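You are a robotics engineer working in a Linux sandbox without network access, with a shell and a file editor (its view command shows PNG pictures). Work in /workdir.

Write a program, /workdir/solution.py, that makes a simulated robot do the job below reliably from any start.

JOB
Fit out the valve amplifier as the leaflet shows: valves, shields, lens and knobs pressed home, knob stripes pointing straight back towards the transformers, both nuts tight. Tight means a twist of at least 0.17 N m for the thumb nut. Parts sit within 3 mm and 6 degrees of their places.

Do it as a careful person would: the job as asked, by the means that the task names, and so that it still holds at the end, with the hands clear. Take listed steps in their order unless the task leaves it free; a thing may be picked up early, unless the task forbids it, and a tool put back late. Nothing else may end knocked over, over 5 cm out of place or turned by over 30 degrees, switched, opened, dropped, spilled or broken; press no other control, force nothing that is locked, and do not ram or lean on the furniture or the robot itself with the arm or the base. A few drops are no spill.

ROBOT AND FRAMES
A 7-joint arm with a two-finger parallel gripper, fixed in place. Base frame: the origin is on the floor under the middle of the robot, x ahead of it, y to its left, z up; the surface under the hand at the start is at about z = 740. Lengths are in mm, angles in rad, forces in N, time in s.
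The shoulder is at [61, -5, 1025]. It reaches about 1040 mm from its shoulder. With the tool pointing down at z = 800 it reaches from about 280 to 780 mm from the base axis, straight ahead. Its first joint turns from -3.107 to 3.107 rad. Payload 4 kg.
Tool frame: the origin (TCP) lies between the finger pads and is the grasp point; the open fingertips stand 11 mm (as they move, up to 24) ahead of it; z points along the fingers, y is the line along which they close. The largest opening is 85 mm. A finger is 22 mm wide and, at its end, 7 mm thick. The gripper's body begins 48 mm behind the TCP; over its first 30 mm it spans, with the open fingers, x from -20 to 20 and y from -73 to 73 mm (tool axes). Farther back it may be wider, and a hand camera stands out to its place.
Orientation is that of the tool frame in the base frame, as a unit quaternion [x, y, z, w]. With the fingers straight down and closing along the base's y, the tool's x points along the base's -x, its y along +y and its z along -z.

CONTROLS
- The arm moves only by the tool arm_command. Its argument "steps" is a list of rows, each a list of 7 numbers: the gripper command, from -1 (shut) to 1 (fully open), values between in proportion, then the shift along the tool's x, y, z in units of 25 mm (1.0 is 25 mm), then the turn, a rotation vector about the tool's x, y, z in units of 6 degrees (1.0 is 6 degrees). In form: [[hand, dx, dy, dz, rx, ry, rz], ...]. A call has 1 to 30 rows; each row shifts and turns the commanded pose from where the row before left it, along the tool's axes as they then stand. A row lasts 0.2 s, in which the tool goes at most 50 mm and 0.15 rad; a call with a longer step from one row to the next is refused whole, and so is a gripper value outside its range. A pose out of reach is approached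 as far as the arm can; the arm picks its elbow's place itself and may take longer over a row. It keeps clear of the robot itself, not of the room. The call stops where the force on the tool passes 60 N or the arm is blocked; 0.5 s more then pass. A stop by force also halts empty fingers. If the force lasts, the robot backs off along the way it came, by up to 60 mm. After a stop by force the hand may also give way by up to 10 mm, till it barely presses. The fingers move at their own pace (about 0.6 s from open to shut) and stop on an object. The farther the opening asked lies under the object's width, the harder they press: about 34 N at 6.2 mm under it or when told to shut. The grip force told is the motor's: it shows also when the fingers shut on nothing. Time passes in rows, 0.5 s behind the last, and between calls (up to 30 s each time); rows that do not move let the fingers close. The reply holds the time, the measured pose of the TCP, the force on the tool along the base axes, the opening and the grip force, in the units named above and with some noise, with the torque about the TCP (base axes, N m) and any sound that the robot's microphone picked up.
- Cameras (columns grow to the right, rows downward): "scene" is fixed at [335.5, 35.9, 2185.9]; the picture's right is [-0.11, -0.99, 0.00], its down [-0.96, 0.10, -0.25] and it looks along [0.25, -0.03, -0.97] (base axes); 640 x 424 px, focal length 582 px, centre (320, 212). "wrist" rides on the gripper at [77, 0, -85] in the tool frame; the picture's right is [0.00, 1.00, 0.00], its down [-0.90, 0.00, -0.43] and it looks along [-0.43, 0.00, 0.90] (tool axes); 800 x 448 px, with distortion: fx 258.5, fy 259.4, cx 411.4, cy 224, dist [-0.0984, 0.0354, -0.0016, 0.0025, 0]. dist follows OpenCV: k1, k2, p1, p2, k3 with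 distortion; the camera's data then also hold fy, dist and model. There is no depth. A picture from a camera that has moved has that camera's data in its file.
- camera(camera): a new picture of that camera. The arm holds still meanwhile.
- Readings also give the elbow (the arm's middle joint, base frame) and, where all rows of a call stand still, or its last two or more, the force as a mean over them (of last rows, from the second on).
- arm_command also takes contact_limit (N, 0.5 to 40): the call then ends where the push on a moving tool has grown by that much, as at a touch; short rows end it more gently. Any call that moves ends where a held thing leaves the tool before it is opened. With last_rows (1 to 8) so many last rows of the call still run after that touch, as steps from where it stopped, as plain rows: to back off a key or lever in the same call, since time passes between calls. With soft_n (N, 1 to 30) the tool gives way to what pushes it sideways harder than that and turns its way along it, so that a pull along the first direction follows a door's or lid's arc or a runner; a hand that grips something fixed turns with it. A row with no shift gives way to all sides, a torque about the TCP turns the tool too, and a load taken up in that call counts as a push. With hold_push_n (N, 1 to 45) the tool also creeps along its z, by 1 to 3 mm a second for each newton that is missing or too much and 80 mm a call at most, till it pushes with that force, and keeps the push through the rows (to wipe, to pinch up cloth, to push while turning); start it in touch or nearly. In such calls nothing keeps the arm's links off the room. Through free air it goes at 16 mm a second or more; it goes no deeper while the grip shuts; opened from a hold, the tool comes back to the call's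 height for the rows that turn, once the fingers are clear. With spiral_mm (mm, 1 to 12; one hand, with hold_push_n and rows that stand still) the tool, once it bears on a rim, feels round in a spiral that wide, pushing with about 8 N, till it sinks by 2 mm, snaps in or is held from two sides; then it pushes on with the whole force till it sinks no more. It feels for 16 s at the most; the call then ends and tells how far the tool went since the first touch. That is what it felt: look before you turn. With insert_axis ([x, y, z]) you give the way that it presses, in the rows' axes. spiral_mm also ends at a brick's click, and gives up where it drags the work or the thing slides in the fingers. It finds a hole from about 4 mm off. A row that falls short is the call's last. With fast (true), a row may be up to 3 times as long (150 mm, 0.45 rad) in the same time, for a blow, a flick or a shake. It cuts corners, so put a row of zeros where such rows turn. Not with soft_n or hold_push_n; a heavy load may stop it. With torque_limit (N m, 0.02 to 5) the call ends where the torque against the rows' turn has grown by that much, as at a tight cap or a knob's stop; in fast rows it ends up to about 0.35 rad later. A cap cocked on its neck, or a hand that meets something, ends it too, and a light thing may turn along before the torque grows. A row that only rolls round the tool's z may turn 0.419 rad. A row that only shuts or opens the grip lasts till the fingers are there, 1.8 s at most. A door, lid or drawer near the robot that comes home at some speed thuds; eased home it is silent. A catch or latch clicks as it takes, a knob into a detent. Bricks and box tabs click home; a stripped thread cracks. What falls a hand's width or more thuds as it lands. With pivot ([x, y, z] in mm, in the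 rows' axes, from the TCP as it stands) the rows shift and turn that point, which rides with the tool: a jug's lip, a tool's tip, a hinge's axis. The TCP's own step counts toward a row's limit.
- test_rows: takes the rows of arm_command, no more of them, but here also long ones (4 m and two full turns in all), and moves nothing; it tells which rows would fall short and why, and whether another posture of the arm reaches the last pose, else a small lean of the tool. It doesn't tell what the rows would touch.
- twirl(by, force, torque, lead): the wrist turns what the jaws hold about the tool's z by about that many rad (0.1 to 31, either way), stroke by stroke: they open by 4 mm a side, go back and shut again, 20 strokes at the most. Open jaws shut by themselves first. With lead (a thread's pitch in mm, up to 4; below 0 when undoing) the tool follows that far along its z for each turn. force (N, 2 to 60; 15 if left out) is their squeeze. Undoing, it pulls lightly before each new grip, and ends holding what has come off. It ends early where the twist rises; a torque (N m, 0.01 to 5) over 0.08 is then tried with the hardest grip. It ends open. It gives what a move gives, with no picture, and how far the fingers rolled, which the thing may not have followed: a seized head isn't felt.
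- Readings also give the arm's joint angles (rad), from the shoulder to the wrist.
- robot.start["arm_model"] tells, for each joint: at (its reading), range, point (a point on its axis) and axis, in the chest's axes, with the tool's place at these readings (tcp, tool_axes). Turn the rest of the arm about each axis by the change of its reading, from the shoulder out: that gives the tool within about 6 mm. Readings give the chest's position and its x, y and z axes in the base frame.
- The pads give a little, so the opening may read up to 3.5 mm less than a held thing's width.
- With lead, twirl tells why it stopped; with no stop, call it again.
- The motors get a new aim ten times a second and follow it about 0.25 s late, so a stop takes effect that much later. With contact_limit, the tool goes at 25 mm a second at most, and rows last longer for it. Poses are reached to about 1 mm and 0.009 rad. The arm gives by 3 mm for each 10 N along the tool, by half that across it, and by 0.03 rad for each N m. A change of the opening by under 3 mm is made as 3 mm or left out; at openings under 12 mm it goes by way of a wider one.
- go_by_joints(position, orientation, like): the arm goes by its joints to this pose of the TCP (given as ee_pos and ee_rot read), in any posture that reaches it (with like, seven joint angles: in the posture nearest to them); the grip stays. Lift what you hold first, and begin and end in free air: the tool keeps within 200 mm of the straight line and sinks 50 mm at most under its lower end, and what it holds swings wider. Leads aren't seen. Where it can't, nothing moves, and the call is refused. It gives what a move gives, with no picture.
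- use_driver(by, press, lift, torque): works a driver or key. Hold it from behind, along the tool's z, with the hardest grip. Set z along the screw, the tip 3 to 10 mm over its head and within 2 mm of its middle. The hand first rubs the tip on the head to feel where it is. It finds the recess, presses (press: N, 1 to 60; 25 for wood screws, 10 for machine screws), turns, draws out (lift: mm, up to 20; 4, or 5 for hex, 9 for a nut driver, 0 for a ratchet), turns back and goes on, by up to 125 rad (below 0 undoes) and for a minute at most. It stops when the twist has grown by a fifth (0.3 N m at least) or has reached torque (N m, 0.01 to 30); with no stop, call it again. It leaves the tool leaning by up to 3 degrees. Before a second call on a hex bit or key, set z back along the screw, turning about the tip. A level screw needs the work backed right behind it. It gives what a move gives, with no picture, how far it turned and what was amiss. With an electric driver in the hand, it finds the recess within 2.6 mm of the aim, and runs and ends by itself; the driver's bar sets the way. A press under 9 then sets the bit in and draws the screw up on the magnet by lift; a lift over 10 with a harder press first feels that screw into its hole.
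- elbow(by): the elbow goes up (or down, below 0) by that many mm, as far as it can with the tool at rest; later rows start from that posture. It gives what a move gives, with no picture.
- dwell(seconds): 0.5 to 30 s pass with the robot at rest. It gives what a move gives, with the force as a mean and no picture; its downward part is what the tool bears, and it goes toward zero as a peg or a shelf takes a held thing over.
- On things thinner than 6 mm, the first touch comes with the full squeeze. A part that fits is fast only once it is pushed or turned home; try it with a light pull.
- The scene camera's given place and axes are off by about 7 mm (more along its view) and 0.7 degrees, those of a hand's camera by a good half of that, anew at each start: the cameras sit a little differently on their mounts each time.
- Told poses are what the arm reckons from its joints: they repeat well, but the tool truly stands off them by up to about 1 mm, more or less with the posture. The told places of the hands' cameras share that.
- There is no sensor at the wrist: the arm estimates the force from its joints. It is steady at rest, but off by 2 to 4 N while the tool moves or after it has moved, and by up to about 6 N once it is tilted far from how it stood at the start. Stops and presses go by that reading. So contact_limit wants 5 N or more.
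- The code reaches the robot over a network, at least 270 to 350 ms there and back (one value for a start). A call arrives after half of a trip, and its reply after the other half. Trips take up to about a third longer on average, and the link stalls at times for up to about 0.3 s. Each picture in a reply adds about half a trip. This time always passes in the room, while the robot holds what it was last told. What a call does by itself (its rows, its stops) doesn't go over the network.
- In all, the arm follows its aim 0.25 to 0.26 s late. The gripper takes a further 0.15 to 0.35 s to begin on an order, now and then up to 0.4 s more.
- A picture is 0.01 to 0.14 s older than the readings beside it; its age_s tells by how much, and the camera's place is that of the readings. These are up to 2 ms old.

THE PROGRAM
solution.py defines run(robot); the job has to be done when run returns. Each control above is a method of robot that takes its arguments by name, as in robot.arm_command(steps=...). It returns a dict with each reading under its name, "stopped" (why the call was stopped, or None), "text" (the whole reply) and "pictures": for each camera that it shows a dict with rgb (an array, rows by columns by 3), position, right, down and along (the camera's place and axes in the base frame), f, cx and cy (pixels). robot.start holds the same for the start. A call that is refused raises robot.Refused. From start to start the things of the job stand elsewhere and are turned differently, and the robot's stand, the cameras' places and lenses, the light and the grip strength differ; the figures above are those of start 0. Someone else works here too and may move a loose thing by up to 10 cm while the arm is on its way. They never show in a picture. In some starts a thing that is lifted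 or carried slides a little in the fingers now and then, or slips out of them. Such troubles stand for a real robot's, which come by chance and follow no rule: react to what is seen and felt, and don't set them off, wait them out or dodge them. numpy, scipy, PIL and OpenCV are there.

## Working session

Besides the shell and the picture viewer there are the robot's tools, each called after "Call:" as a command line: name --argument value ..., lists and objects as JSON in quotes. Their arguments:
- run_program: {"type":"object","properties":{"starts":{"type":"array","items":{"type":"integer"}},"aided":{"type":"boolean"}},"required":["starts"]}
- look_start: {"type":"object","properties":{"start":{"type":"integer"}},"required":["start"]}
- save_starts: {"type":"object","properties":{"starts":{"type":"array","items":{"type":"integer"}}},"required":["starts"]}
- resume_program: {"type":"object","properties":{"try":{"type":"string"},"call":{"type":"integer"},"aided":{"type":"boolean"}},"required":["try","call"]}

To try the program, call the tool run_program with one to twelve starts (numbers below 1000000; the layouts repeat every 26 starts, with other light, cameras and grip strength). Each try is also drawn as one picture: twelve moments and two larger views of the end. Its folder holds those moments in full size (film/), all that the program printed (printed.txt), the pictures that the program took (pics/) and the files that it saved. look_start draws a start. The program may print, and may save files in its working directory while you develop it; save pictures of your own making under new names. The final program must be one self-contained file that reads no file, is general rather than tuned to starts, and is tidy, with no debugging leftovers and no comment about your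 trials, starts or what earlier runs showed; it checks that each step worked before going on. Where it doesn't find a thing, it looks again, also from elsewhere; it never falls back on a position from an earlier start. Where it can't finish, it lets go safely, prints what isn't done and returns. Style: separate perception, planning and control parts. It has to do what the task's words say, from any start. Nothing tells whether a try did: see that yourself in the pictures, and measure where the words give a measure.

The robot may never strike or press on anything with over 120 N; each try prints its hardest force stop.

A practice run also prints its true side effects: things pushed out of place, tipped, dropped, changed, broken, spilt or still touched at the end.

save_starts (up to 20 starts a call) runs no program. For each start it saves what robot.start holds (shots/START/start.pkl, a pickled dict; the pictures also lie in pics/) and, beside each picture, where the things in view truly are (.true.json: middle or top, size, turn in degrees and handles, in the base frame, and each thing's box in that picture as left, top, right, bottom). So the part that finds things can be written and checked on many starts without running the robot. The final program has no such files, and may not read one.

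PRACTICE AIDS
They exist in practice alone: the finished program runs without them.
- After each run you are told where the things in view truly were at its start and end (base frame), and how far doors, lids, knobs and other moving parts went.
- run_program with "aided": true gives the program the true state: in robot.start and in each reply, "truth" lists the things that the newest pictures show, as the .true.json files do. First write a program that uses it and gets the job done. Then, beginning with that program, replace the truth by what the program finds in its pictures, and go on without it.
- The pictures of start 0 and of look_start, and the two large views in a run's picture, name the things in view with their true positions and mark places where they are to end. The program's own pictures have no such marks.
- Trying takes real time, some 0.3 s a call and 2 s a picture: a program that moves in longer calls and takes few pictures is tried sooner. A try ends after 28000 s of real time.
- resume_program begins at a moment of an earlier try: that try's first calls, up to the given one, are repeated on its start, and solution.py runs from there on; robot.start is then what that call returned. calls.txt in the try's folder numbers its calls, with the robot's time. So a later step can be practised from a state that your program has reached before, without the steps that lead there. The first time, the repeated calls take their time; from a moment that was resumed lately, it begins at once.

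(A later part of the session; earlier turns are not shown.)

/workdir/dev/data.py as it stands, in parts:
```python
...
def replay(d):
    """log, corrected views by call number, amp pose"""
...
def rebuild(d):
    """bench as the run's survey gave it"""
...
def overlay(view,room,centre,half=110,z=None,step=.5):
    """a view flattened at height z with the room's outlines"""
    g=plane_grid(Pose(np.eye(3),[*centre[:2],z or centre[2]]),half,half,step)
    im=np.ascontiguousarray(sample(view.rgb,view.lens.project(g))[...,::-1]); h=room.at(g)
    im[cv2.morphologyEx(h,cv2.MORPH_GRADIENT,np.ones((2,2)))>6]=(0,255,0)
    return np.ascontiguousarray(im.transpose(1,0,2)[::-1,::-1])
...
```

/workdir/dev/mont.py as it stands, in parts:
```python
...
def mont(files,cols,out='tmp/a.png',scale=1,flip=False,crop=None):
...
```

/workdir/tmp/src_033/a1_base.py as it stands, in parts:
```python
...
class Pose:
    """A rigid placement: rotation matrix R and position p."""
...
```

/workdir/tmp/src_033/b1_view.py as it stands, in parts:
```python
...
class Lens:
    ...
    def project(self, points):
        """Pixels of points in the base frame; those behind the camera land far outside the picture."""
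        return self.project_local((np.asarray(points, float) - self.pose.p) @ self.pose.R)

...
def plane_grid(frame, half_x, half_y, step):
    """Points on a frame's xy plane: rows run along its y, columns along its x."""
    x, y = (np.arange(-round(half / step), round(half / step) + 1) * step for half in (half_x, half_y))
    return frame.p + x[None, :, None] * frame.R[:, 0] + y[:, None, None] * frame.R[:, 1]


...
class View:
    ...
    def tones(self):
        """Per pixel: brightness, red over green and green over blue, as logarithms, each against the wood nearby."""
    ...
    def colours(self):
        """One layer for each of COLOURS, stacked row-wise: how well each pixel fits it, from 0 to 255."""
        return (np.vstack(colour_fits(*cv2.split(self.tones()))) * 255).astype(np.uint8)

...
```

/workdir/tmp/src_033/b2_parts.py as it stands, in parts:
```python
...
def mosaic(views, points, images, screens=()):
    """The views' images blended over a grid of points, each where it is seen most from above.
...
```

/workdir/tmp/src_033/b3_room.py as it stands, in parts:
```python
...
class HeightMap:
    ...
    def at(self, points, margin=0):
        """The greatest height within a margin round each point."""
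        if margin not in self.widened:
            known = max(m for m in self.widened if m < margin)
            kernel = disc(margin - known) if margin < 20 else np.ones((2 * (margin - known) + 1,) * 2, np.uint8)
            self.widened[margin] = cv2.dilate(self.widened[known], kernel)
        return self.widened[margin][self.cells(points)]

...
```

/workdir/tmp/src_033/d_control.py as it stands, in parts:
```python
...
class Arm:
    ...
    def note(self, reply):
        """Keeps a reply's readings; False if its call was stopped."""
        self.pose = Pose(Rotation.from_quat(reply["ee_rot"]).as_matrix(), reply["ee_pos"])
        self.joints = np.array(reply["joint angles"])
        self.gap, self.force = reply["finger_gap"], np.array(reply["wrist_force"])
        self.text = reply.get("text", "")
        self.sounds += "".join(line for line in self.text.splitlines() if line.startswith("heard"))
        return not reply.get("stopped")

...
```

```bash
cd /workdir && sed -n 215,445p src/e_job.py
```

```text
            raise Unfinished("there is no room to lay a part down")

    def fetch(self, part, plan):
        plan = self.take(part, plan, lambda like: self.planner.fetching(self.bench, part, self.arm.joints, like))
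        if plan and self.lay_down(plan.release) and plan.grip.opening > part.kind.width + 15:
            self.look_round((plan.release.tool @ plan.load.pose).p)

    def shove(self, part, plan):
        arm, before = self.arm, part.pose.p
        if not self.look_closely(part, plan.start):
            return
        start, end = (plan.start.shifted(part.pose.p - before), plan.end.shifted(part.pose.p - before))
        if plan.on_top:
            self.enter(replace(start, tool=start.tool.shifted(-5 * Z)))
            arm.drag(end.tool.p - start.tool.p)
        elif self.enter(start):
            arm.feel_to(end.tool, 12)
        if np.linalg.norm(arm.pose.p - start.tool.p) < np.linalg.norm(arm.pose.p - end.tool.p):
            self.planner.mishaps.append(start.tool)
        self.say("  shoved", (arm.pose.p - end.tool.p).round(1))
        self.back_out(end.shifted((arm.pose.p - end.tool.p) * [1, 1, 0]))
        self.look_round((before + plan.outcome.p) / 2)

    # ---- Fitting a part ----

    def soundings(self, kind, lines):
        """Sets the held part down along one upright line of the tool after another.

        Yields the line, the force read in free air, and how far over its seat the part stands.
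        """
        arm, seat = self.arm, lines[0].p[2]
        hover, arm.sounds = arm.pose.p[2], ""
        for line in lines:
            arm.follow([arm.pose.at_height(hover), line.at_height(hover)])
            arm.settle(line.at_height(hover))
            unloaded = arm.force[2]
            arm.feel_to(line.at_height(seat - 8), 6)
            self.say("  touch", (arm.pose.p - lines[0].p).round(1))
            if not self.still_holding():
                return
            yield line, unloaded, arm.pose.p[2] - seat
            hover = max(seat + kind.rim + 5, arm.pose.p[2] + 4)

    def press_home(self, kind, release):
        """Finds the hole or the collar under the held part and presses it home; True if it snapped."""
        arm, seat, bottomed = self.arm, release.p[2], 0
        spirals = [4, 6, 8] if kind.rubs else []
        for line, unloaded, short in self.soundings(kind, probing_lines(release, kind)):
            arm.press_down(line, unloaded, FULL_PUSH if short < 5 else TRIAL_PUSH, FULL_PUSH, seat - MOST_SLIDE)
            self.say("  press", (arm.pose.p - release.p).round(1), arm.snapped)
            if spirals and not arm.snapped and arm.pose.p[2] > seat + 6:
                arm.spiral_in(spirals.pop(0), SPIRAL_PUSH)
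                self.say("  spiral", (arm.pose.p - release.p).round(1), arm.snapped)
            bottomed += arm.pose.p[2] < seat + 5
            if arm.snapped or bottomed == 2 or arm.pose.p[2] < seat - 0.7 * MOST_SLIDE:
                break
        return arm.snapped

    def set_on_studs(self, kind, release):
        """Lowers the held guard or nut over the studs; True if it went down over them."""
        arm, lines, highest = self.arm, probing_lines(release, kind), None
        for line, unloaded, short in self.soundings(kind, lines[:7] + lines):
            if highest is None or short < highest - 0.5:
                arm.press_down(line, unloaded, LIGHT_PUSH, LIGHT_PUSH, release.p[2] - 4)
                short = arm.pose.p[2] - release.p[2]
                self.say("  press", (self.arm.pose.p - release.p).round(1), False)
            highest = max(short, highest or short)
            if short < (4 if kind is GUARD else max(7.5, highest - 3)):
                return True
        return False

    def stripe_error(self, place):
        """How far the stripe of the knob in the fingers is turned from straight back, or None if it is not seen."""
        seat = self.bench.seat(KNOB, place, KNOB.yaws[0])
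        seen = stripe_pose(Pose(seat.R, self.arm.pose(self.load.pose.p)), self.shoot(), 60)
        self.say("  stripe", seen and round(math.degrees(wrap(bearing(seen.R[:, 0]) - bearing(seat.R[:, 0]))), 1))
        return seen and wrap(bearing(seen.R[:, 0]) - bearing(seat.R[:, 0]))

    def slip_on_shaft(self, release):
        """Finds the shaft under the held knob; gives the force read in free air, or None if it is not found."""
        arm, on_shaft, spirals = self.arm, release.p[2] + 6, [4, 6, 8]
        for line, unloaded, _ in self.soundings(KNOB, probing_lines(release, KNOB)):
            if arm.pose.p[2] > on_shaft:
                arm.press_down(line, unloaded, LIGHT_PUSH, LIGHT_PUSH, on_shaft)
                self.say("  press", (arm.pose.p - release.p).round(1), False)
            if arm.pose.p[2] > on_shaft and spirals:
                arm.spiral_in(spirals.pop(0), LIGHT_PUSH)
                self.say("  spiral", (arm.pose.p - release.p).round(1), arm.snapped)
            if arm.pose.p[2] <= on_shaft:
                return unloaded
        return None

    def fit_knob(self, place, release):
        """Slips the held knob on its shaft, turns its stripe straight back and presses it home; True if it snapped."""
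        arm, shaft = self.arm, self.bench.seat(KNOB, place).p
        error = self.stripe_error(place)
        unloaded = None if error is None else self.slip_on_shaft(release.turned(-Z * error, shaft))
        if unloaded is None:
            return False
        for _ in range(4):
            error = self.stripe_error(place)
            if abs(error or 0) < math.radians(1.7):
                break
            arm.twist(-error, shaft)
        if not arm.snapped:
            arm.press_down(arm.pose, unloaded, FULL_PUSH, FULL_PUSH, release.p[2] - MOST_SLIDE)
        self.say("  press", (arm.pose.p - release.p).round(1), arm.snapped)
        return arm.snapped

    def straddle_nut(self, place):
        """Brings the open fingers round a nut that sits on its stud; gives the hold."""
        for _ in range(4):
            hold = self.planner.screwing(self.bench, place, self.arm.joints)
            if not hold:
                break
            if self.go_over(hold):
                if self.enter(hold):
                    return hold
                self.back_out(hold)
            self.planner.mishaps.append(hold.tool)
        raise Unfinished("a nut on its stud could not be taken hold of")

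    def tighten(self, place):
        """Screws down a nut that sits on its stud."""
        arm, hold, confirmed = self.arm, self.straddle_nut(place), 0
        for _ in range(25):
            confirmed = confirmed + 1 if arm.screw_down(6, TIGHT, THREAD_PITCH) else 0
            self.say("  twirl", (arm.pose.p - hold.tool.p).round(1), confirmed, arm.text.split("fingers rolled")[-1].split())
            if arm.gap < NUT.width + 6:
                arm.set_opening(hold.opening)
            rolled = axes_from(hold.tool.axis, arm.pose.R[:, 0])
            if confirmed == 2:
                break
            arm.settle(Pose(rolled, hold.tool.p))
        self.back_out(replace(hold, way=[Pose(rolled, pose.p) for pose in hold.way]))
        if confirmed < 2:
            raise Unfinished("a nut did not get tight")

    def seat(self, kind, place, release):
        """Brings the held part from over its place on to it; True if it got there."""
        if not self.arm.follow(release.way[1::-1]):
            return False
        if kind in (GUARD, NUT):
            return self.set_on_studs(kind, release.tool)
        return self.fit_knob(place, release.tool) if kind is KNOB else self.press_home(kind, release.tool)

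    def install(self, part, place, plan):
        arm, kind = self.arm, part.kind
        plan = self.take(part, plan, lambda like: self.planner.fitting(self.bench, part, place, arm.joints, like))
        if not plan or not self.go_over(plan.release) or not self.still_holding():
            return
        seated = self.seat(kind, place, plan.release)
        if seated:
            self.bench.fitted[kind, place] = Part(kind, plan.release.tool @ plan.load.pose)
            self.load = None
            arm.set_opening(plan.release.opening)
        elif self.still_holding():
            self.planner.mishaps.append(plan.release.tool)
        self.back_out(plan.release)
        if seated and kind is NUT:
            self.tighten(place)

    # ---- The whole job ----

    def moves(self, kind, place, shove_first):
        """Moves that would bring a place a step nearer to being filled, the most promising first."""
        planner, bench, near = self.planner, self.bench, self.arm.joints
        parts = sorted((part for part in bench.loose if part.kind is kind),
                       key=lambda part: (part not in self.fetched, planner.trouble_at(part.pose.p)))
        last_resorts = []
        if parts and shove_first:
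            yield self.shove, parts[0], planner.shoving(bench, parts[0], near)
        for part in parts:
            direct = planner.fitting(bench, part, place, near)
            if direct and (direct.cost < 8 or part in self.fetched):
                yield self.install, part, place, direct
            fetch = None if part in self.fetched else planner.fetching(bench, part, near)
            if fetch and fetch.grip.cost < 10:
                yield self.fetch, part, fetch
            last_resorts += [(self.install, part, place, direct), (self.fetch, part, fetch)]
        for part in parts:
            yield self.shove, part, planner.shoving(bench, part, near)
        yield from last_resorts

    def fill(self, kind, place):
        setbacks = 0
        for attempt in range(ATTEMPTS):
            missing, mishaps = len(self.bench.missing()), len(self.planner.mishaps)
            moves = self.moves(kind, place, shove_first=setbacks % 3 == 2)
            action, *arguments = next((move for move in moves if move[-1]), [None])
            if action:
                self.say(kind.name, place, {"install": "fit"}.get(action.__name__, action.__name__), arguments[0].pose.p[:2].round(), round(getattr(arguments[-1], "cost", 0), 1))
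                action(*arguments)
                self.put_away_load()
            if (kind, place) in self.bench.fitted:
                return
            setbacks = setbacks + 1 if len(self.planner.mishaps) > mishaps else 0
            if not action or len(self.bench.missing()) > missing:
                self.say(f"{kind.name} search")
                self.search(attempt)
        raise Unfinished(f"a {kind.name} could not be found or fitted")

    def work(self):
        self.find_bench()
        for kind in LEAFLET_ORDER:
            for place in sorted(kind.places, key=lambda place: -np.linalg.norm(self.bench.seat(kind, place).p[:2])):
                self.fill(kind, place)
                self.to_do.remove(kind)

    def let_go(self):
        """Rises clear of everything and lays down what is still held."""
        self.arm.feel_to(self.planner.pulled_in(self.arm.pose.at_height(max(self.arm.pose.p[2], TRAVEL_Z))), 15)
        self.put_away_load()


def run(robot):
    job = Job(robot)
    for step in (job.work, job.let_go):
        try:
            step()
        except (Unfinished, robot.Refused) as reason:
            print("Stopped:", reason)
    if job.to_do:
        print("Not fitted:", ", ".join(kind.name for kind in job.to_do))
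    else:
        print("All parts are fitted and both nuts are tight.")
```

```bash
cd /workdir && cat dev/brief.sh; cat dev/data.py; cat tmp/r16.py; cat dev/wrap.py
```

```text
#!/bin/bash
# brief.sh RUNDIR [from-regex] [width]
cut -c1-120 $1/say.txt | sed "s/\['.*//" | awk -v pat="${2:-.}" '$0~pat{on=1} on' | sed -E 's/\[ +/[/g; s/ +\]/]/g' | awk '/touch /{n++; z=$NF; sub(/\]/,"",z); if(n<8) t=t" "z; next} {if(n){print "t"n":"t; n=0;t=""} print}' | grep -v -e " push " | sed -E 's/gap (\S+) off.*/gap \1/; s/^[0-9]+ +(seen|gap|press|twirl|laid)/\1/; s/press \[\S+ +\S+ +(\S+)\] (.).*/p\1\2/; s/ moved//' | tr -s ' ' | tr '\n' ';' | sed -E 's/;([0-9]+ [a-z]+ [a-z]* ?(\(|fetch|shove|search))/\n\1/g' | cut -c1-${3:-260}; echo
import sys,pickle,os; sys.path.insert(0,'/workdir')
from dev.logs import *; from dev.mont import *; from lib import *
import lib
np.set_printoptions(suppress=True,precision=2,linewidth=200)
NAMES={'output valve':OUTPUT,'rectifier valve':RECTIFIER,'small valve':SMALL,'valve shield':SHIELD,'valve guard':GUARD,'thumb nut':NUT,'amplifier knob':KNOB,'lamp lens':LENS}
KINDS={k.name:k for k in LEAFLET_ORDER}
def folder(s): return f'/workdir/runs/{"014" if s<12 else "016" if s<19 else "017"}_start{s}'
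def scene(s):
    P,T,st=shots(folder(s)); f=f'/workdir/tmp/cal{s}.pkl'
    if not os.path.exists(f):
        V=[View(p_,g,np.zeros(6)) for p_,g in P]; amp,corr=calibrate(V,find_amplifier(V[0])[1]); pickle.dump((amp.R,amp.p,corr),open(f,'wb'))
    R,p,corr=pickle.load(open(f,'rb'))
    V=[View(p_,g,corr) for p_,g in P]; parts=[]
    for t in T:
        if t['name'] in NAMES:
            k=NAMES[t['name']]; y=t['yaw']+{OUTPUT:-90,RECTIFIER:-90,SMALL:-90,KNOB:90}.get(k,0)
            parts.append((k,resting_pose(k,*t['centre'][:2],math.radians(y)),t))
    return V,Pose(R,p),parts,T,st
def save_bench(s,b,st):
    P=lambda p:None if p is None else (p.R,p.p)
    pickle.dump((P(b.amp),P(b.leaflet),P(b.riser),P(b.rack),b.strangers.heights.astype(np.int16),[(c.kind.name,P(c.pose),c.score) for c in b.loose],{k:v for k,v in st.items() if k!='pictures'}),open(f'/workdir/tmp/bench{s}.pkl','wb'))
def load_bench(s):
    a,l,ri,r,h,parts,st=pickle.load(open(f'/workdir/tmp/bench{s}.pkl','rb'))
    b=Bench(Pose(*a),Pose(*l),Pose(*ri),r and Pose(*r)); b.strangers=HeightMap(b.amp.p,h.astype(np.float32)); b.loose=[Part(KINDS[n],Pose(*p),sc) for n,p,sc in parts]
    b.guard_rest=[c.pose for c in b.loose if c.kind is GUARD][0]
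    return b,st
def draw(b,room=None):
    room=room or b.room(); im=cv2.applyColorMap(((room.heights-740)*1.6).clip(0,255).astype(np.uint8),cv2.COLORMAP_TURBO)
    for c in b.loose:
        if c.kind.lying: r,k=room.cells(c.pose([0,0,c.kind.top])); cv2.circle(im,(int(k),int(r)),5,(255,255,255),-1)
    return np.ascontiguousarray(im.transpose(1,0,2)[::-1,::-1][420:1220,130:1470])
def replay(d):
    """log, corrected views by call number, amp pose"""
    L=load(d); gap=85; P={}
    for n,name,a,r in L:
        if isinstance(r,dict):
            gap=r.get('finger_gap',gap)
            if n and r.get('pictures'): P[n]=(r['pictures']['wrist'],gap,r.get('truth'))
    f=f'{d}/cal.pkl'
    if not os.path.exists(f):
        V=[View(p,g,np.zeros(6)) for p,g,_ in list(P.values())[:17]]; amp,corr=calibrate(V,find_amplifier(V[0])[1]); pickle.dump((amp.R,amp.p,corr),open(f,'wb'))
    R,p,corr=pickle.load(open(f,'rb'))
    class VV(dict):
        def __missing__(s,n): s[n]=View(P[n][0],P[n][1],corr); s[n].truth=P[n][2]; return s[n]
    V=VV(); V.calls=list(P)
    return L,V,Pose(R,p)
def rebuild(d):
    """bench as the run's survey gave it"""
    L=load(d); gap=85; P=[]
    first=int(open(d+'/say.txt').readline().split()[0])
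    for n,name,a,r in L:
        if isinstance(r,dict):
            gap=r.get('finger_gap',gap)
            if 0<n<=first and r.get('pictures'): P.append((r['pictures']['wrist'],gap))
    V=[View(p,g,np.zeros(6)) for p,g in P]; amp,corr=calibrate(V,find_amplifier(V[0])[1]); pickle.dump((amp.R,amp.p,corr),open(d+'/cal.pkl','wb'))
    lf=find_leaflet(V,amp); b=Bench(amp,lf,fit_riser(V,lf),find_rack(V,amp,560,178)); b.loose=find_parts(V,b,b.missing(),amp.p,640)
    b.guard_rest=next(p.pose for p in b.loose if p.kind is GUARD); b.strangers=map_strangers(V,b)
    return b,V,L[0][3]
def overlay(view,room,centre,half=110,z=None,step=.5):
    """a view flattened at height z with the room's outlines"""
    g=plane_grid(Pose(np.eye(3),[*centre[:2],z or centre[2]]),half,half,step)
    im=np.ascontiguousarray(sample(view.rgb,view.lens.project(g))[...,::-1]); h=room.at(g)
    im[cv2.morphologyEx(h,cv2.MORPH_GRADIENT,np.ones((2,2)))>6]=(0,255,0)
    return np.ascontiguousarray(im.transpose(1,0,2)[::-1,::-1])
def survey(s):
    P,R,p,corr,st=pickle.load(open(f'/workdir/tmp/sv_{s}.pkl','rb'))
    return [View(a,g,corr) for a,g in P],Pose(R,p),st
import sys; sys.path.insert(0,'.')
from dev.data import *
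d='runs/033_start18'; b,VS,st=rebuild(d); L,V,amp=replay(d)
views=[V[c] for c in V.calls if 897<c<=926]; print(len(views))
b.loose=[]; room=b.room()
for kind,pose in propose(views,[KNOB],b.amp.p,760,b.screens()):
    p=examine(Part(kind,pose),best_views(pose.p,views,4,room.clear_sight),b); print(pose.p.round(),round(p.score,2),b.on_table(pose.p,-25),b.strangers.at(pose.p))
g=plane_grid(Pose(np.eye(3),[*b.amp.p[:2],754]),760,760,2.5)
lay=mosaic(views,g.astype(np.float32),lambda v:np.split(v.colours,len(COLOURS))[:2]+list(v.rgb.transpose(2,0,1)),b.screens())
f=lambda a:np.ascontiguousarray(a.transpose(2,1,0)[::-1,::-1].astype(np.uint8))
mont([f(lay[[4,3,2]]),f(lay[[0,0,1]])],2)


# ---- development wrapper: logs every call so that a try can be replayed ----
import pickle as _pickle, time as _time


class _Logged:
    def __init__(self, robot):
        self._robot, self.Refused, self.start = robot, robot.Refused, robot.start
        self._file = open("log.pkl", "wb")
        self._n = 0
        self._save("start", {}, robot.start)

    def _save(self, name, args, reply):
        if isinstance(reply, dict) and reply.get("pictures"):
            reply = dict(reply, pictures={c: dict(p, rgb=None) for c, p in reply["pictures"].items()})
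        _pickle.dump((self._n, name, args, reply), self._file)
        self._file.flush()

    def __getattr__(self, name):
        def call(**args):
            self._n += 1
            try:
                reply = getattr(self._robot, name)(**args)
            except self.Refused as refusal:
                self._save(name, args, str(refusal))
                raise
            self._save(name, args, reply)
            if isinstance(reply, dict) and reply.get("time_s", 0) > globals().get("DEV_LIMIT", 4200):
                raise SystemExit("dev time limit")
            return reply
        return call


_plain_run = run


def run(robot):
    try:
        _plain_run(_Logged(robot))
    except SystemExit as e:
        print(e)
    import resource
    open("say.txt", "a").write("peak MB %d\n" % (resource.getrusage(resource.RUSAGE_SELF).ru_maxrss / 1024))


import builtins as _b, traceback as _tb
_LOG = [None]


def _say(self, *words):
    with open("say.txt", "a") as f:
        _b.print(getattr(self.arm.robot, "_n", 0), *words, file=f)


if "Job" in globals():
    Job.say = _say
    Arm.say = lambda self, *w: _say(type("J", (), {"arm": self})(), *w)
```

```bash
cd /workdir && cut -c1-150 runs/033_start18/say.txt | grep -v "push\|  touch " | head -230
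```

```text
39 output valve (0, 12) fit [419. -63.] 3.8
44   seen 0.82 moved 1.2 1
49   gap 0.2 off [-0.5  0.  -0.4]
65   press [ 0.4 -0.4 -0.8] True
68 output valve (-62, 12) fit [685. 320.] 6.5
74   seen 0.81 moved 2.3 1
78   touched [ 5.2  0.6 37. ]
88 output valve search
117 output valve (-62, 12) fit [685. 319.] 7.2
121   seen 0.85 moved 2.6 2
125   touched [ 1.8  1.7 34.4]
135 output valve search
164 output valve (-62, 12) shove [685. 320.] 0
168   seen 0.77 moved 3.9 1
173   shoved [-0.3  0.9  0.5]
183 output valve (-62, 12) fit [648. 314.] 6.6
187   seen 0.85 moved 0.6 0
191   touched [-0.   0.2 29. ]
201 output valve (-62, 12) fetch [648. 313.] 2.0
205   seen 0.81 moved 0.7 1
210   gap 0.2 off [ 0.4 -1.1 -1.2]
215   laid [ 0.3 -0.4 -1.4]
218 output valve (-62, 12) fit [394. 340.] 5.1
223   seen 0.87 moved 2.0 0
228   gap -0.2 off [-0.3 -0.5 -0. ]
245   press [ 0.5 -0.4  1.2] True
248 rectifier valve (62, 12) fit [692. 173.] 6.1
254   seen 0.47 moved 0.9 5
259   gap -0.1 off [ 0.8  0.2 -0.3]
270   press [ -0.2  -0.6 -15.3] False
276   laid [ 0.1 -0.8 -1.5]
287 rectifier valve (62, 12) fit [ 367. -436.] 6.2
292   seen 0.80 moved 1.0 2
297   gap 0.3 off [ 0.3 -0.5 -0.1]
309   press [ 0.4 -0.4 10.9] False
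316   press [ 1.5  1.2 11. ] False
323   press [-0.5 -1.3 10.9] False
330   press [-0.7  1.5 11.1] False
337   press [ 2.1 -0.4 10.9] False
349   press [-0.  -0.9 -1.1] True
352 small valve (45, -42) fetch [459. 110.] 2.4
357   seen 0.73 moved 3.0 178
362   gap -0.5 off [-0.9  0.2  0.3]
367   laid [ 0.4  0.2 -0.4]
370 small valve (45, -42) fit [394. 340.] 5.2
376   seen 0.79 moved 1.6 179
376   plan lost
378 small valve (45, -42) fit [394. 342.] 5.1
383   seen 0.83 moved 1.1 1
388   gap -0.1 off [ 0.2 -0.3 -0.4]
402   press [ 0.7  0.6 -0.4] True
405 small valve (-15, -42) fit [ 479. -171.] 7.2
410   seen 0.78 moved 2.0 1
415   gap -0.5 off [-0.1  0.   0.3]
418   refused [-1.1  0.6 -0.2  1.6 -0.7  1.4  2.4] [-0.6  0.3  0.   1.8 -0.8  0.8 -1.6]
430   press [0.1 0.1 0.6] True
433 small valve (-75, -42) fit [523. 275.] 5.4
438   seen 0.82 moved 1.2 1
443   gap -0.1 off [0.8 0.7 0.4]
459   press [ 0.2 -0.9  0.7] True
462 valve shield (45, -42) fit [714. 243.] 4.2
467   seen 0.75 moved 1.9 179
467   plan lost
469 valve shield (45, -42) fetch [713. 242.] 2.1
473   seen 0.70 moved 4.1 5
478   gap -0.4 off [ 0.3 -0.  -0.7]
483   laid [ 0.   0.4 -0.9]
486 valve shield (45, -42) fit [404. 330.] 4.4
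491   seen 0.81 moved 3.0 1
496   gap -0.9 off [0.4 0.7 0.3]
499   refused [ 0.3  0.6 -0.1  1.4 -0.5  1.4  2.1] [-0.9  0.6 -0.   1.5 -1.   1.3 -1.1]
511   press [ 0.5 -0.5 -0.8] True
514 valve shield (-15, -42) fetch [772.  87.] 2.9
522   seen 0.74 moved 0.7 3
527   gap -0.1 off [ 0.1 -0.5 -0.2]
532   laid [-0.   1.  -1.3]
535 valve shield (-15, -42) fit [ 344. -450.] 5.0
541   seen 0.78 moved 5.1 1
546   gap -0.9 off [ 0.2 -0.2 -0.4]
560   press [ 0.3 -0.9 -1.8] True
563 valve shield (-75, -42) fetch [856. 119.] 5.9
569   seen 0.78 moved 0.7 6
574   gap -1.3 off [ 0.8 -1.1  0.9]
576   no route [ 0.4  0.9  0.2  0.8  0.4  1.  -0.9] [-0.6  0.7  0.1  1.2  0.5  1.5 -2. ]
576   no route [ 0.4  0.9  0.2  0.8  0.4  1.  -0.9] [-0.6  0.7  0.1  1.2  0.5  1.5 -2. ]
579   laid [ 0.3 -0.7  2.9]
590 valve shield (-75, -42) fit [363. 440.] 4.0
594   seen 0.74 moved 1.3 1
599   gap -0.1 off [-0.   0.6 -0.6]
602   refused [ 1.4  0.6  0.1  1.3  0.4  1.3 -1.8] [ 0.4  0.5 -0.   1.9  1.3  1.1  0.8]
611   press [ 0.1 -0.  11.8] False
617   press [-0.4  1.4 11.5] False
625   press [ 0.3 -1.6 -0.8] True
628 valve guard (0, 12) fit [ 680. -477.] 2.5
633   seen 0.78 moved 2.0 0
638   gap 0.0 off [-0.4 -0.1 -0. ]
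647   press [-0.1 -0.2  0.3] False
650 thumb nut (112, 12) fit [ 427. -290.] 3.1
655   seen 0.88 moved 0.5 0
659   gap 0.1 off [-0.3  0.5  0.1]
670   press [0.4 0.1 6.4] False
678   twirl [ 0.3 -0.2 -0.6] 0 [':', '6.004', 'strokes:', '3']
680   twirl [ 0.4 -0.2 -1.7] 0 [':', '6.004', 'strokes:', '4']
682   twirl [ 0.4 -0.5 -0.9] 0 [':', '6.004', 'strokes:', '4']
684   twirl [-0.5  0.8 -1.6] 0 [':', '6.004', 'strokes:', '4']
686   twirl [ 0.3  0.1 -0.4] 0 [':', '6.004', 'strokes:', '4']
688   twirl [ 0.2 -0.1 -1.1] 0 [':', '6.004', 'strokes:', '3']
690   twirl [ 0.1 -0.3 -0.3] 1 [':', '2.566', 'strokes:', '3', 'stopped:', 'the', 'twist', 'at', 'the', 'wrist', 'rose', 'to', 'the', 'torque', 'asked
691   twirl [ 0.2 -0.2 -0.3] 2 [':', '0.017', 'strokes:', '2', 'stopped:', 'the', 'twist', 'at', 'the', 'wrist', 'rose', 'to', 'the', 'torque', 'asked
693 thumb nut (-112, 12) fit [ 612. -435.] 3.2
698   seen 0.87 moved 0.7 0
703   gap 0.1 off [-0.6 -0.2 -1.1]
713   press [ 0.1 -0.3  5.1] False
721   twirl [ 0.1 -0.1 -0.4] 0 [':', '6.004', 'strokes:', '4']
723   twirl [ 0.1  0.2 -1.4] 0 [':', '6.004', 'strokes:', '4']
725   twirl [-0.  -0.3 -1.4] 0 [':', '6.004', 'strokes:', '4']
727   twirl [ 0.1 -0.2 -0.1] 0 [':', '6.004', 'strokes:', '4']
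728   twirl [ 0.6 -0.2 -1. ] 0 [':', '6.004', 'strokes:', '4']
730   twirl [ 0.1 -0.3 -0.6] 0 [':', '6.004', 'strokes:', '3']
732   twirl [-0.1  0.3 -0.8] 1 [':', '1.71', 'strokes:', '3', 'stopped:', 'the', 'twist', 'at', 'the', 'wrist', 'rose', 'to', 'the', 'torque', 'asked'
734   twirl [ 0.3 -0.1  0.5] 2 [':', '3.543', 'strokes:', '5', 'stopped:', 'the', 'twist', 'at', 'the', 'wrist', 'rose', 'to', 'the', 'torque', 'asked
736 knob (78, -85) fit [ 405. -338.] 2.6
741   seen 0.69 moved 0.9 0
746   gap 0.4 off [-0.9 -0.8 -0.2]
751   stripe -0.5
757   press [ 0.1 -0.   3.7] False
758   stripe -0.5
764   press [ 0.1 -0.2 -0.8] True
767 knob (16, -85) fit [ 484. -531.] 2.8
772   seen 0.73 moved 0.8 0
777   gap 0.4 off [-0.1 -0.7 -0.2]
782   stripe 0.0
786   stripe 0.0
791   press [ 1.   0.4 -1.2] True
794 knob (-46, -85) fit [ 568. -515.] 3.3
799   seen 0.82 moved 1.1 0
804   gap 0.4 off [ 0.2 -1.   0.3]
809   stripe None
814   laid [ 0.1 -0.4 -0.4]
825 knob (-46, -85) fit [ 344. -450.] 3.4
829   seen 0.88 moved 0.2 0
834   gap 0.4 off [-0.7  1.4 -0.8]
839   stripe -0.5
843   stripe -2.5
845   stripe 0.5
850   press [ 0.6 -0.  -1.3] True
853 knob (-108, -85) fetch [682. 612.] 6.0
859   seen 0.50 moved 6.0 0
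863   touched [ 0.4  0.6 23.3]
877 knob (-108, -85) fetch [557. 600.] 4.7
881   seen 0.51 moved 9.7 0
886   gap -10.4 off [0.1 0.3 1.8]
897 knob search
926 knob search
955 knob search
984 knob search
1013 knob search
1042 knob search
1071 knob search
1100 knob search
1129 knob search
1158 knob search
1187 knob search
1216 knob search
peak MB 413
```

```bash
cd /workdir && cat > tmp/s1.py <<'EOF'
import sys; sys.path.insert(0,'.')
from dev.data import *
d='runs/033_start18'; b,VS,st=rebuild(d); L,V,amp=replay(d)
print([c for c in V.calls if 60<c<200])
room=b.room()
cs=[c for c in V.calls if 68<c<=88]
ims=[np.ascontiguousarray(V[c].rgb[...,::-1]) for c in cs[:2]]+[overlay(V[cs[0]],room,np.array([685,320,755.]),112),overlay(V[cs[2]],room,np.array([685,320,755.]),112)]
mont(ims,2)
for t in V[cs[0]].truth: print(t['name'],t['centre'],t.get('size'),t.get('yaw'))
for n,name,a,r in L:
    if 72<n<80: print(n,name,r['ee_pos'],r['wrist_force'],r['finger_gap'],r['stopped'], Rotation.from_quat(r['ee_rot']).as_matrix().T.round(2).tolist())
EOF
python tmp/s1.py
```

```text
[72, 74, 83, 85, 88, 91, 93, 95, 97, 99, 101, 103, 105, 107, 109, 111, 113, 115, 117, 119, 121, 130, 132, 135, 138, 140, 142, 144, 146, 148, 150, 152, 154, 156, 158, 160, 162, 164, 166, 168, 178, 180, 183, 185, 187, 196, 198]
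valve amplifier [625.0, -160.0, 821.0] [324.0, 224.0, 162.0] -90.0
valve guard [682.0, -478.0, 757.0] [254.0, 30.0, 6.0] -85.0
small valve [460.0, 112.0, 750.0] [20.0, 20.0, 55.0] -77.0
small valve [479.0, -171.0, 750.0] [20.0, 20.0, 55.0] -25.0
small valve [521.0, 276.0, 750.0] [20.0, 20.0, 55.0] 17.0
output valve [637.0, -160.0, 829.0] [33.0, 32.0, 95.0] 107.0
output valve [686.0, 323.0, 755.0] [33.0, 32.0, 95.0] -97.0
rectifier valve [670.0, 187.0, 758.0] [39.0, 38.0, 99.0] 60.0
valve shield [715.0, 245.0, 754.0] [28.0, 28.0, 54.0] -14.0
valve shield [855.0, 120.0, 754.0] [28.0, 28.0, 54.0] -166.0
valve shield [774.0, 88.0, 754.0] [28.0, 28.0, 54.0] -27.0
amplifier knob [532.0, -364.0, 748.0] [23.0, 23.0, 17.0] -31.0
amplifier knob [405.0, -338.0, 748.0] [23.0, 23.0, 17.0] -154.0
amplifier knob [485.0, -531.0, 748.0] [23.0, 23.0, 17.0] -103.0
amplifier knob [568.0, -515.0, 748.0] [23.0, 23.0, 17.0] 155.0
lamp lens [551.0, -596.0, 748.0] [17.0, 17.0, 16.0] 148.0
73 arm_command [673.1, 320.8, 832.3] [1.7, -1.1, 0.6] 85.2 None [[0.79, -0.08, 0.61], [-0.11, -0.99, 0.0], [0.61, -0.07, -0.79]]Traceback (most recent call last):
  File "/workdir/tmp/s1.py", line 11, in <module>
    if 72<n<80: print(n,name,r['ee_pos'],r['wrist_force'],r['finger_gap'],r['stopped'], Rotation.from_quat(r['ee_rot']).as_matrix().T.round(2).tolist())
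                             ~^^^^^^^^^^
KeyError: 'ee_pos'
```

View /workdir/tmp/a.png

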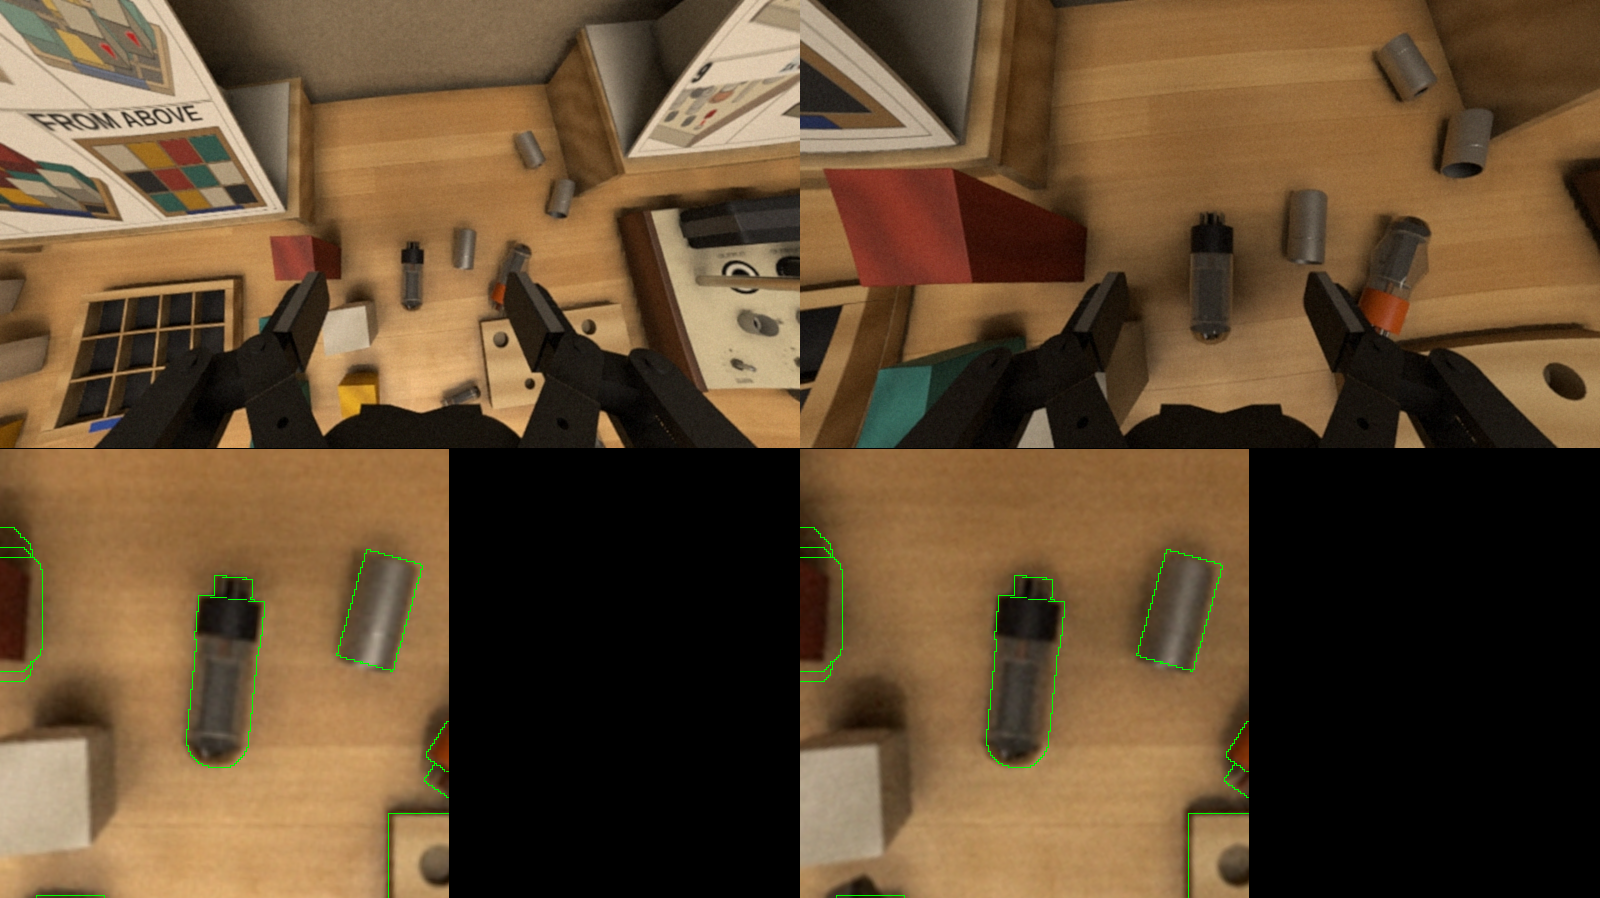

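```bash
cd /workdir && cat > tmp/s2.py <<'EOF'
import sys; sys.path.insert(0,'.')
from dev.data import *
d='runs/033_start18'; b,VS,st=rebuild(d)
room=b.room()
c=np.array([600,480,740.])
g=plane_grid(Pose(np.eye(3),c),250,250,1.0)
h=room.at(g)
f=lambda a:np.ascontiguousarray(a.transpose(1,0,2)[::-1,::-1].astype(np.uint8))
hm=f(cv2.applyColorMap(((h-740)*1.6).clip(0,255).astype(np.uint8),cv2.COLORMAP_TURBO))
lay=mosaic(VS,(g+20*Z).astype(np.float32),lambda v:list(v.rgb.transpose(2,0,1)))
ims=[hm,f(lay[::-1].transpose(1,2,0))]
for i,v in enumerate(VS):
    px=v.lens.project(np.array([[620,400,770.]]))[0]
    if 0<px[0]<800 and 0<px[1]<448:
        print(i,px,v.lens.pose.p)
        u,w=px.astype(int); u=np.clip(u,125,675); w=np.clip(w,62,448-63)
        a=v.rgb[w-62:w+63,u-125:u+125,::-1]; m=(v.colours[:448]>128)[w-62:w+63,u-125:u+125]
        ims.append(cv2.resize(np.vstack([a,a*(~m)[...,None]]),None,fx=2,fy=2))
mont(ims,4)
EOF
python tmp/s2.py
```

```text
0 [106.17 258.05] [ 504.32 -132.15 1202.03]
10 [388.54  88.86] [ 491.96  291.67 1081.02]
11 [109.67 181.53] [ 571.85    7.06 1081.81]
17 [147.32 321.39] [ 717.04   83.33 1081.94]
18 [355.39 263.92] [ 638.7   333.76 1081.55]
```

View /workdir/tmp/a.png

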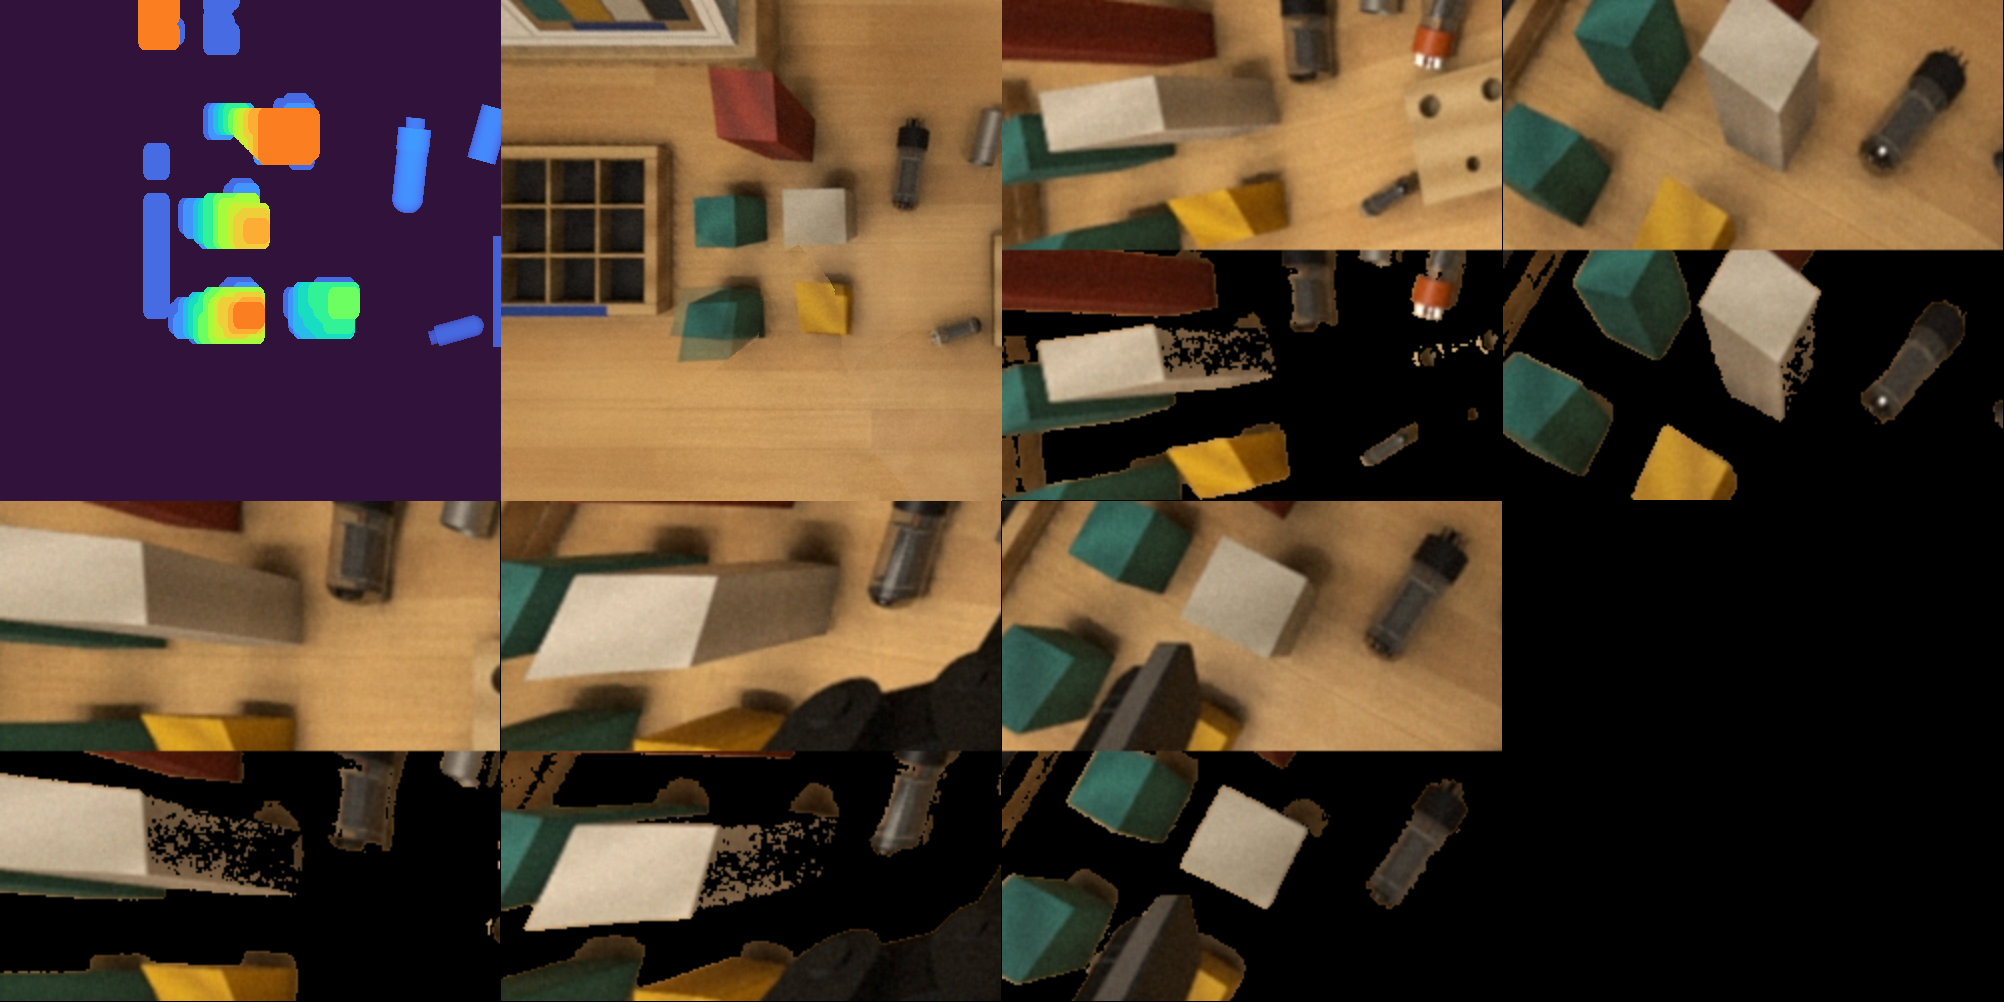

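```bash
cd /workdir && cat > tmp/s3.py <<'EOF'
import sys; sys.path.insert(0,'.')
from dev.data import *
d='runs/033_start18'; L,V,amp=replay(d)
ims=[]
for i in (0,11,17):
    v=V[V.calls[i]]; t=v.tones()
    y=cv2.GaussianBlur(t[...,2],(0,0),1.2)
    ims+=[np.ascontiguousarray(v.rgb[...,::-1]),cv2.applyColorMap(((y+0.2)/0.4*255).clip(0,255).astype(np.uint8),cv2.COLORMAP_TURBO)]
mont(ims,2)
EOF
python tmp/s3.py
```

```text
(no output)
```

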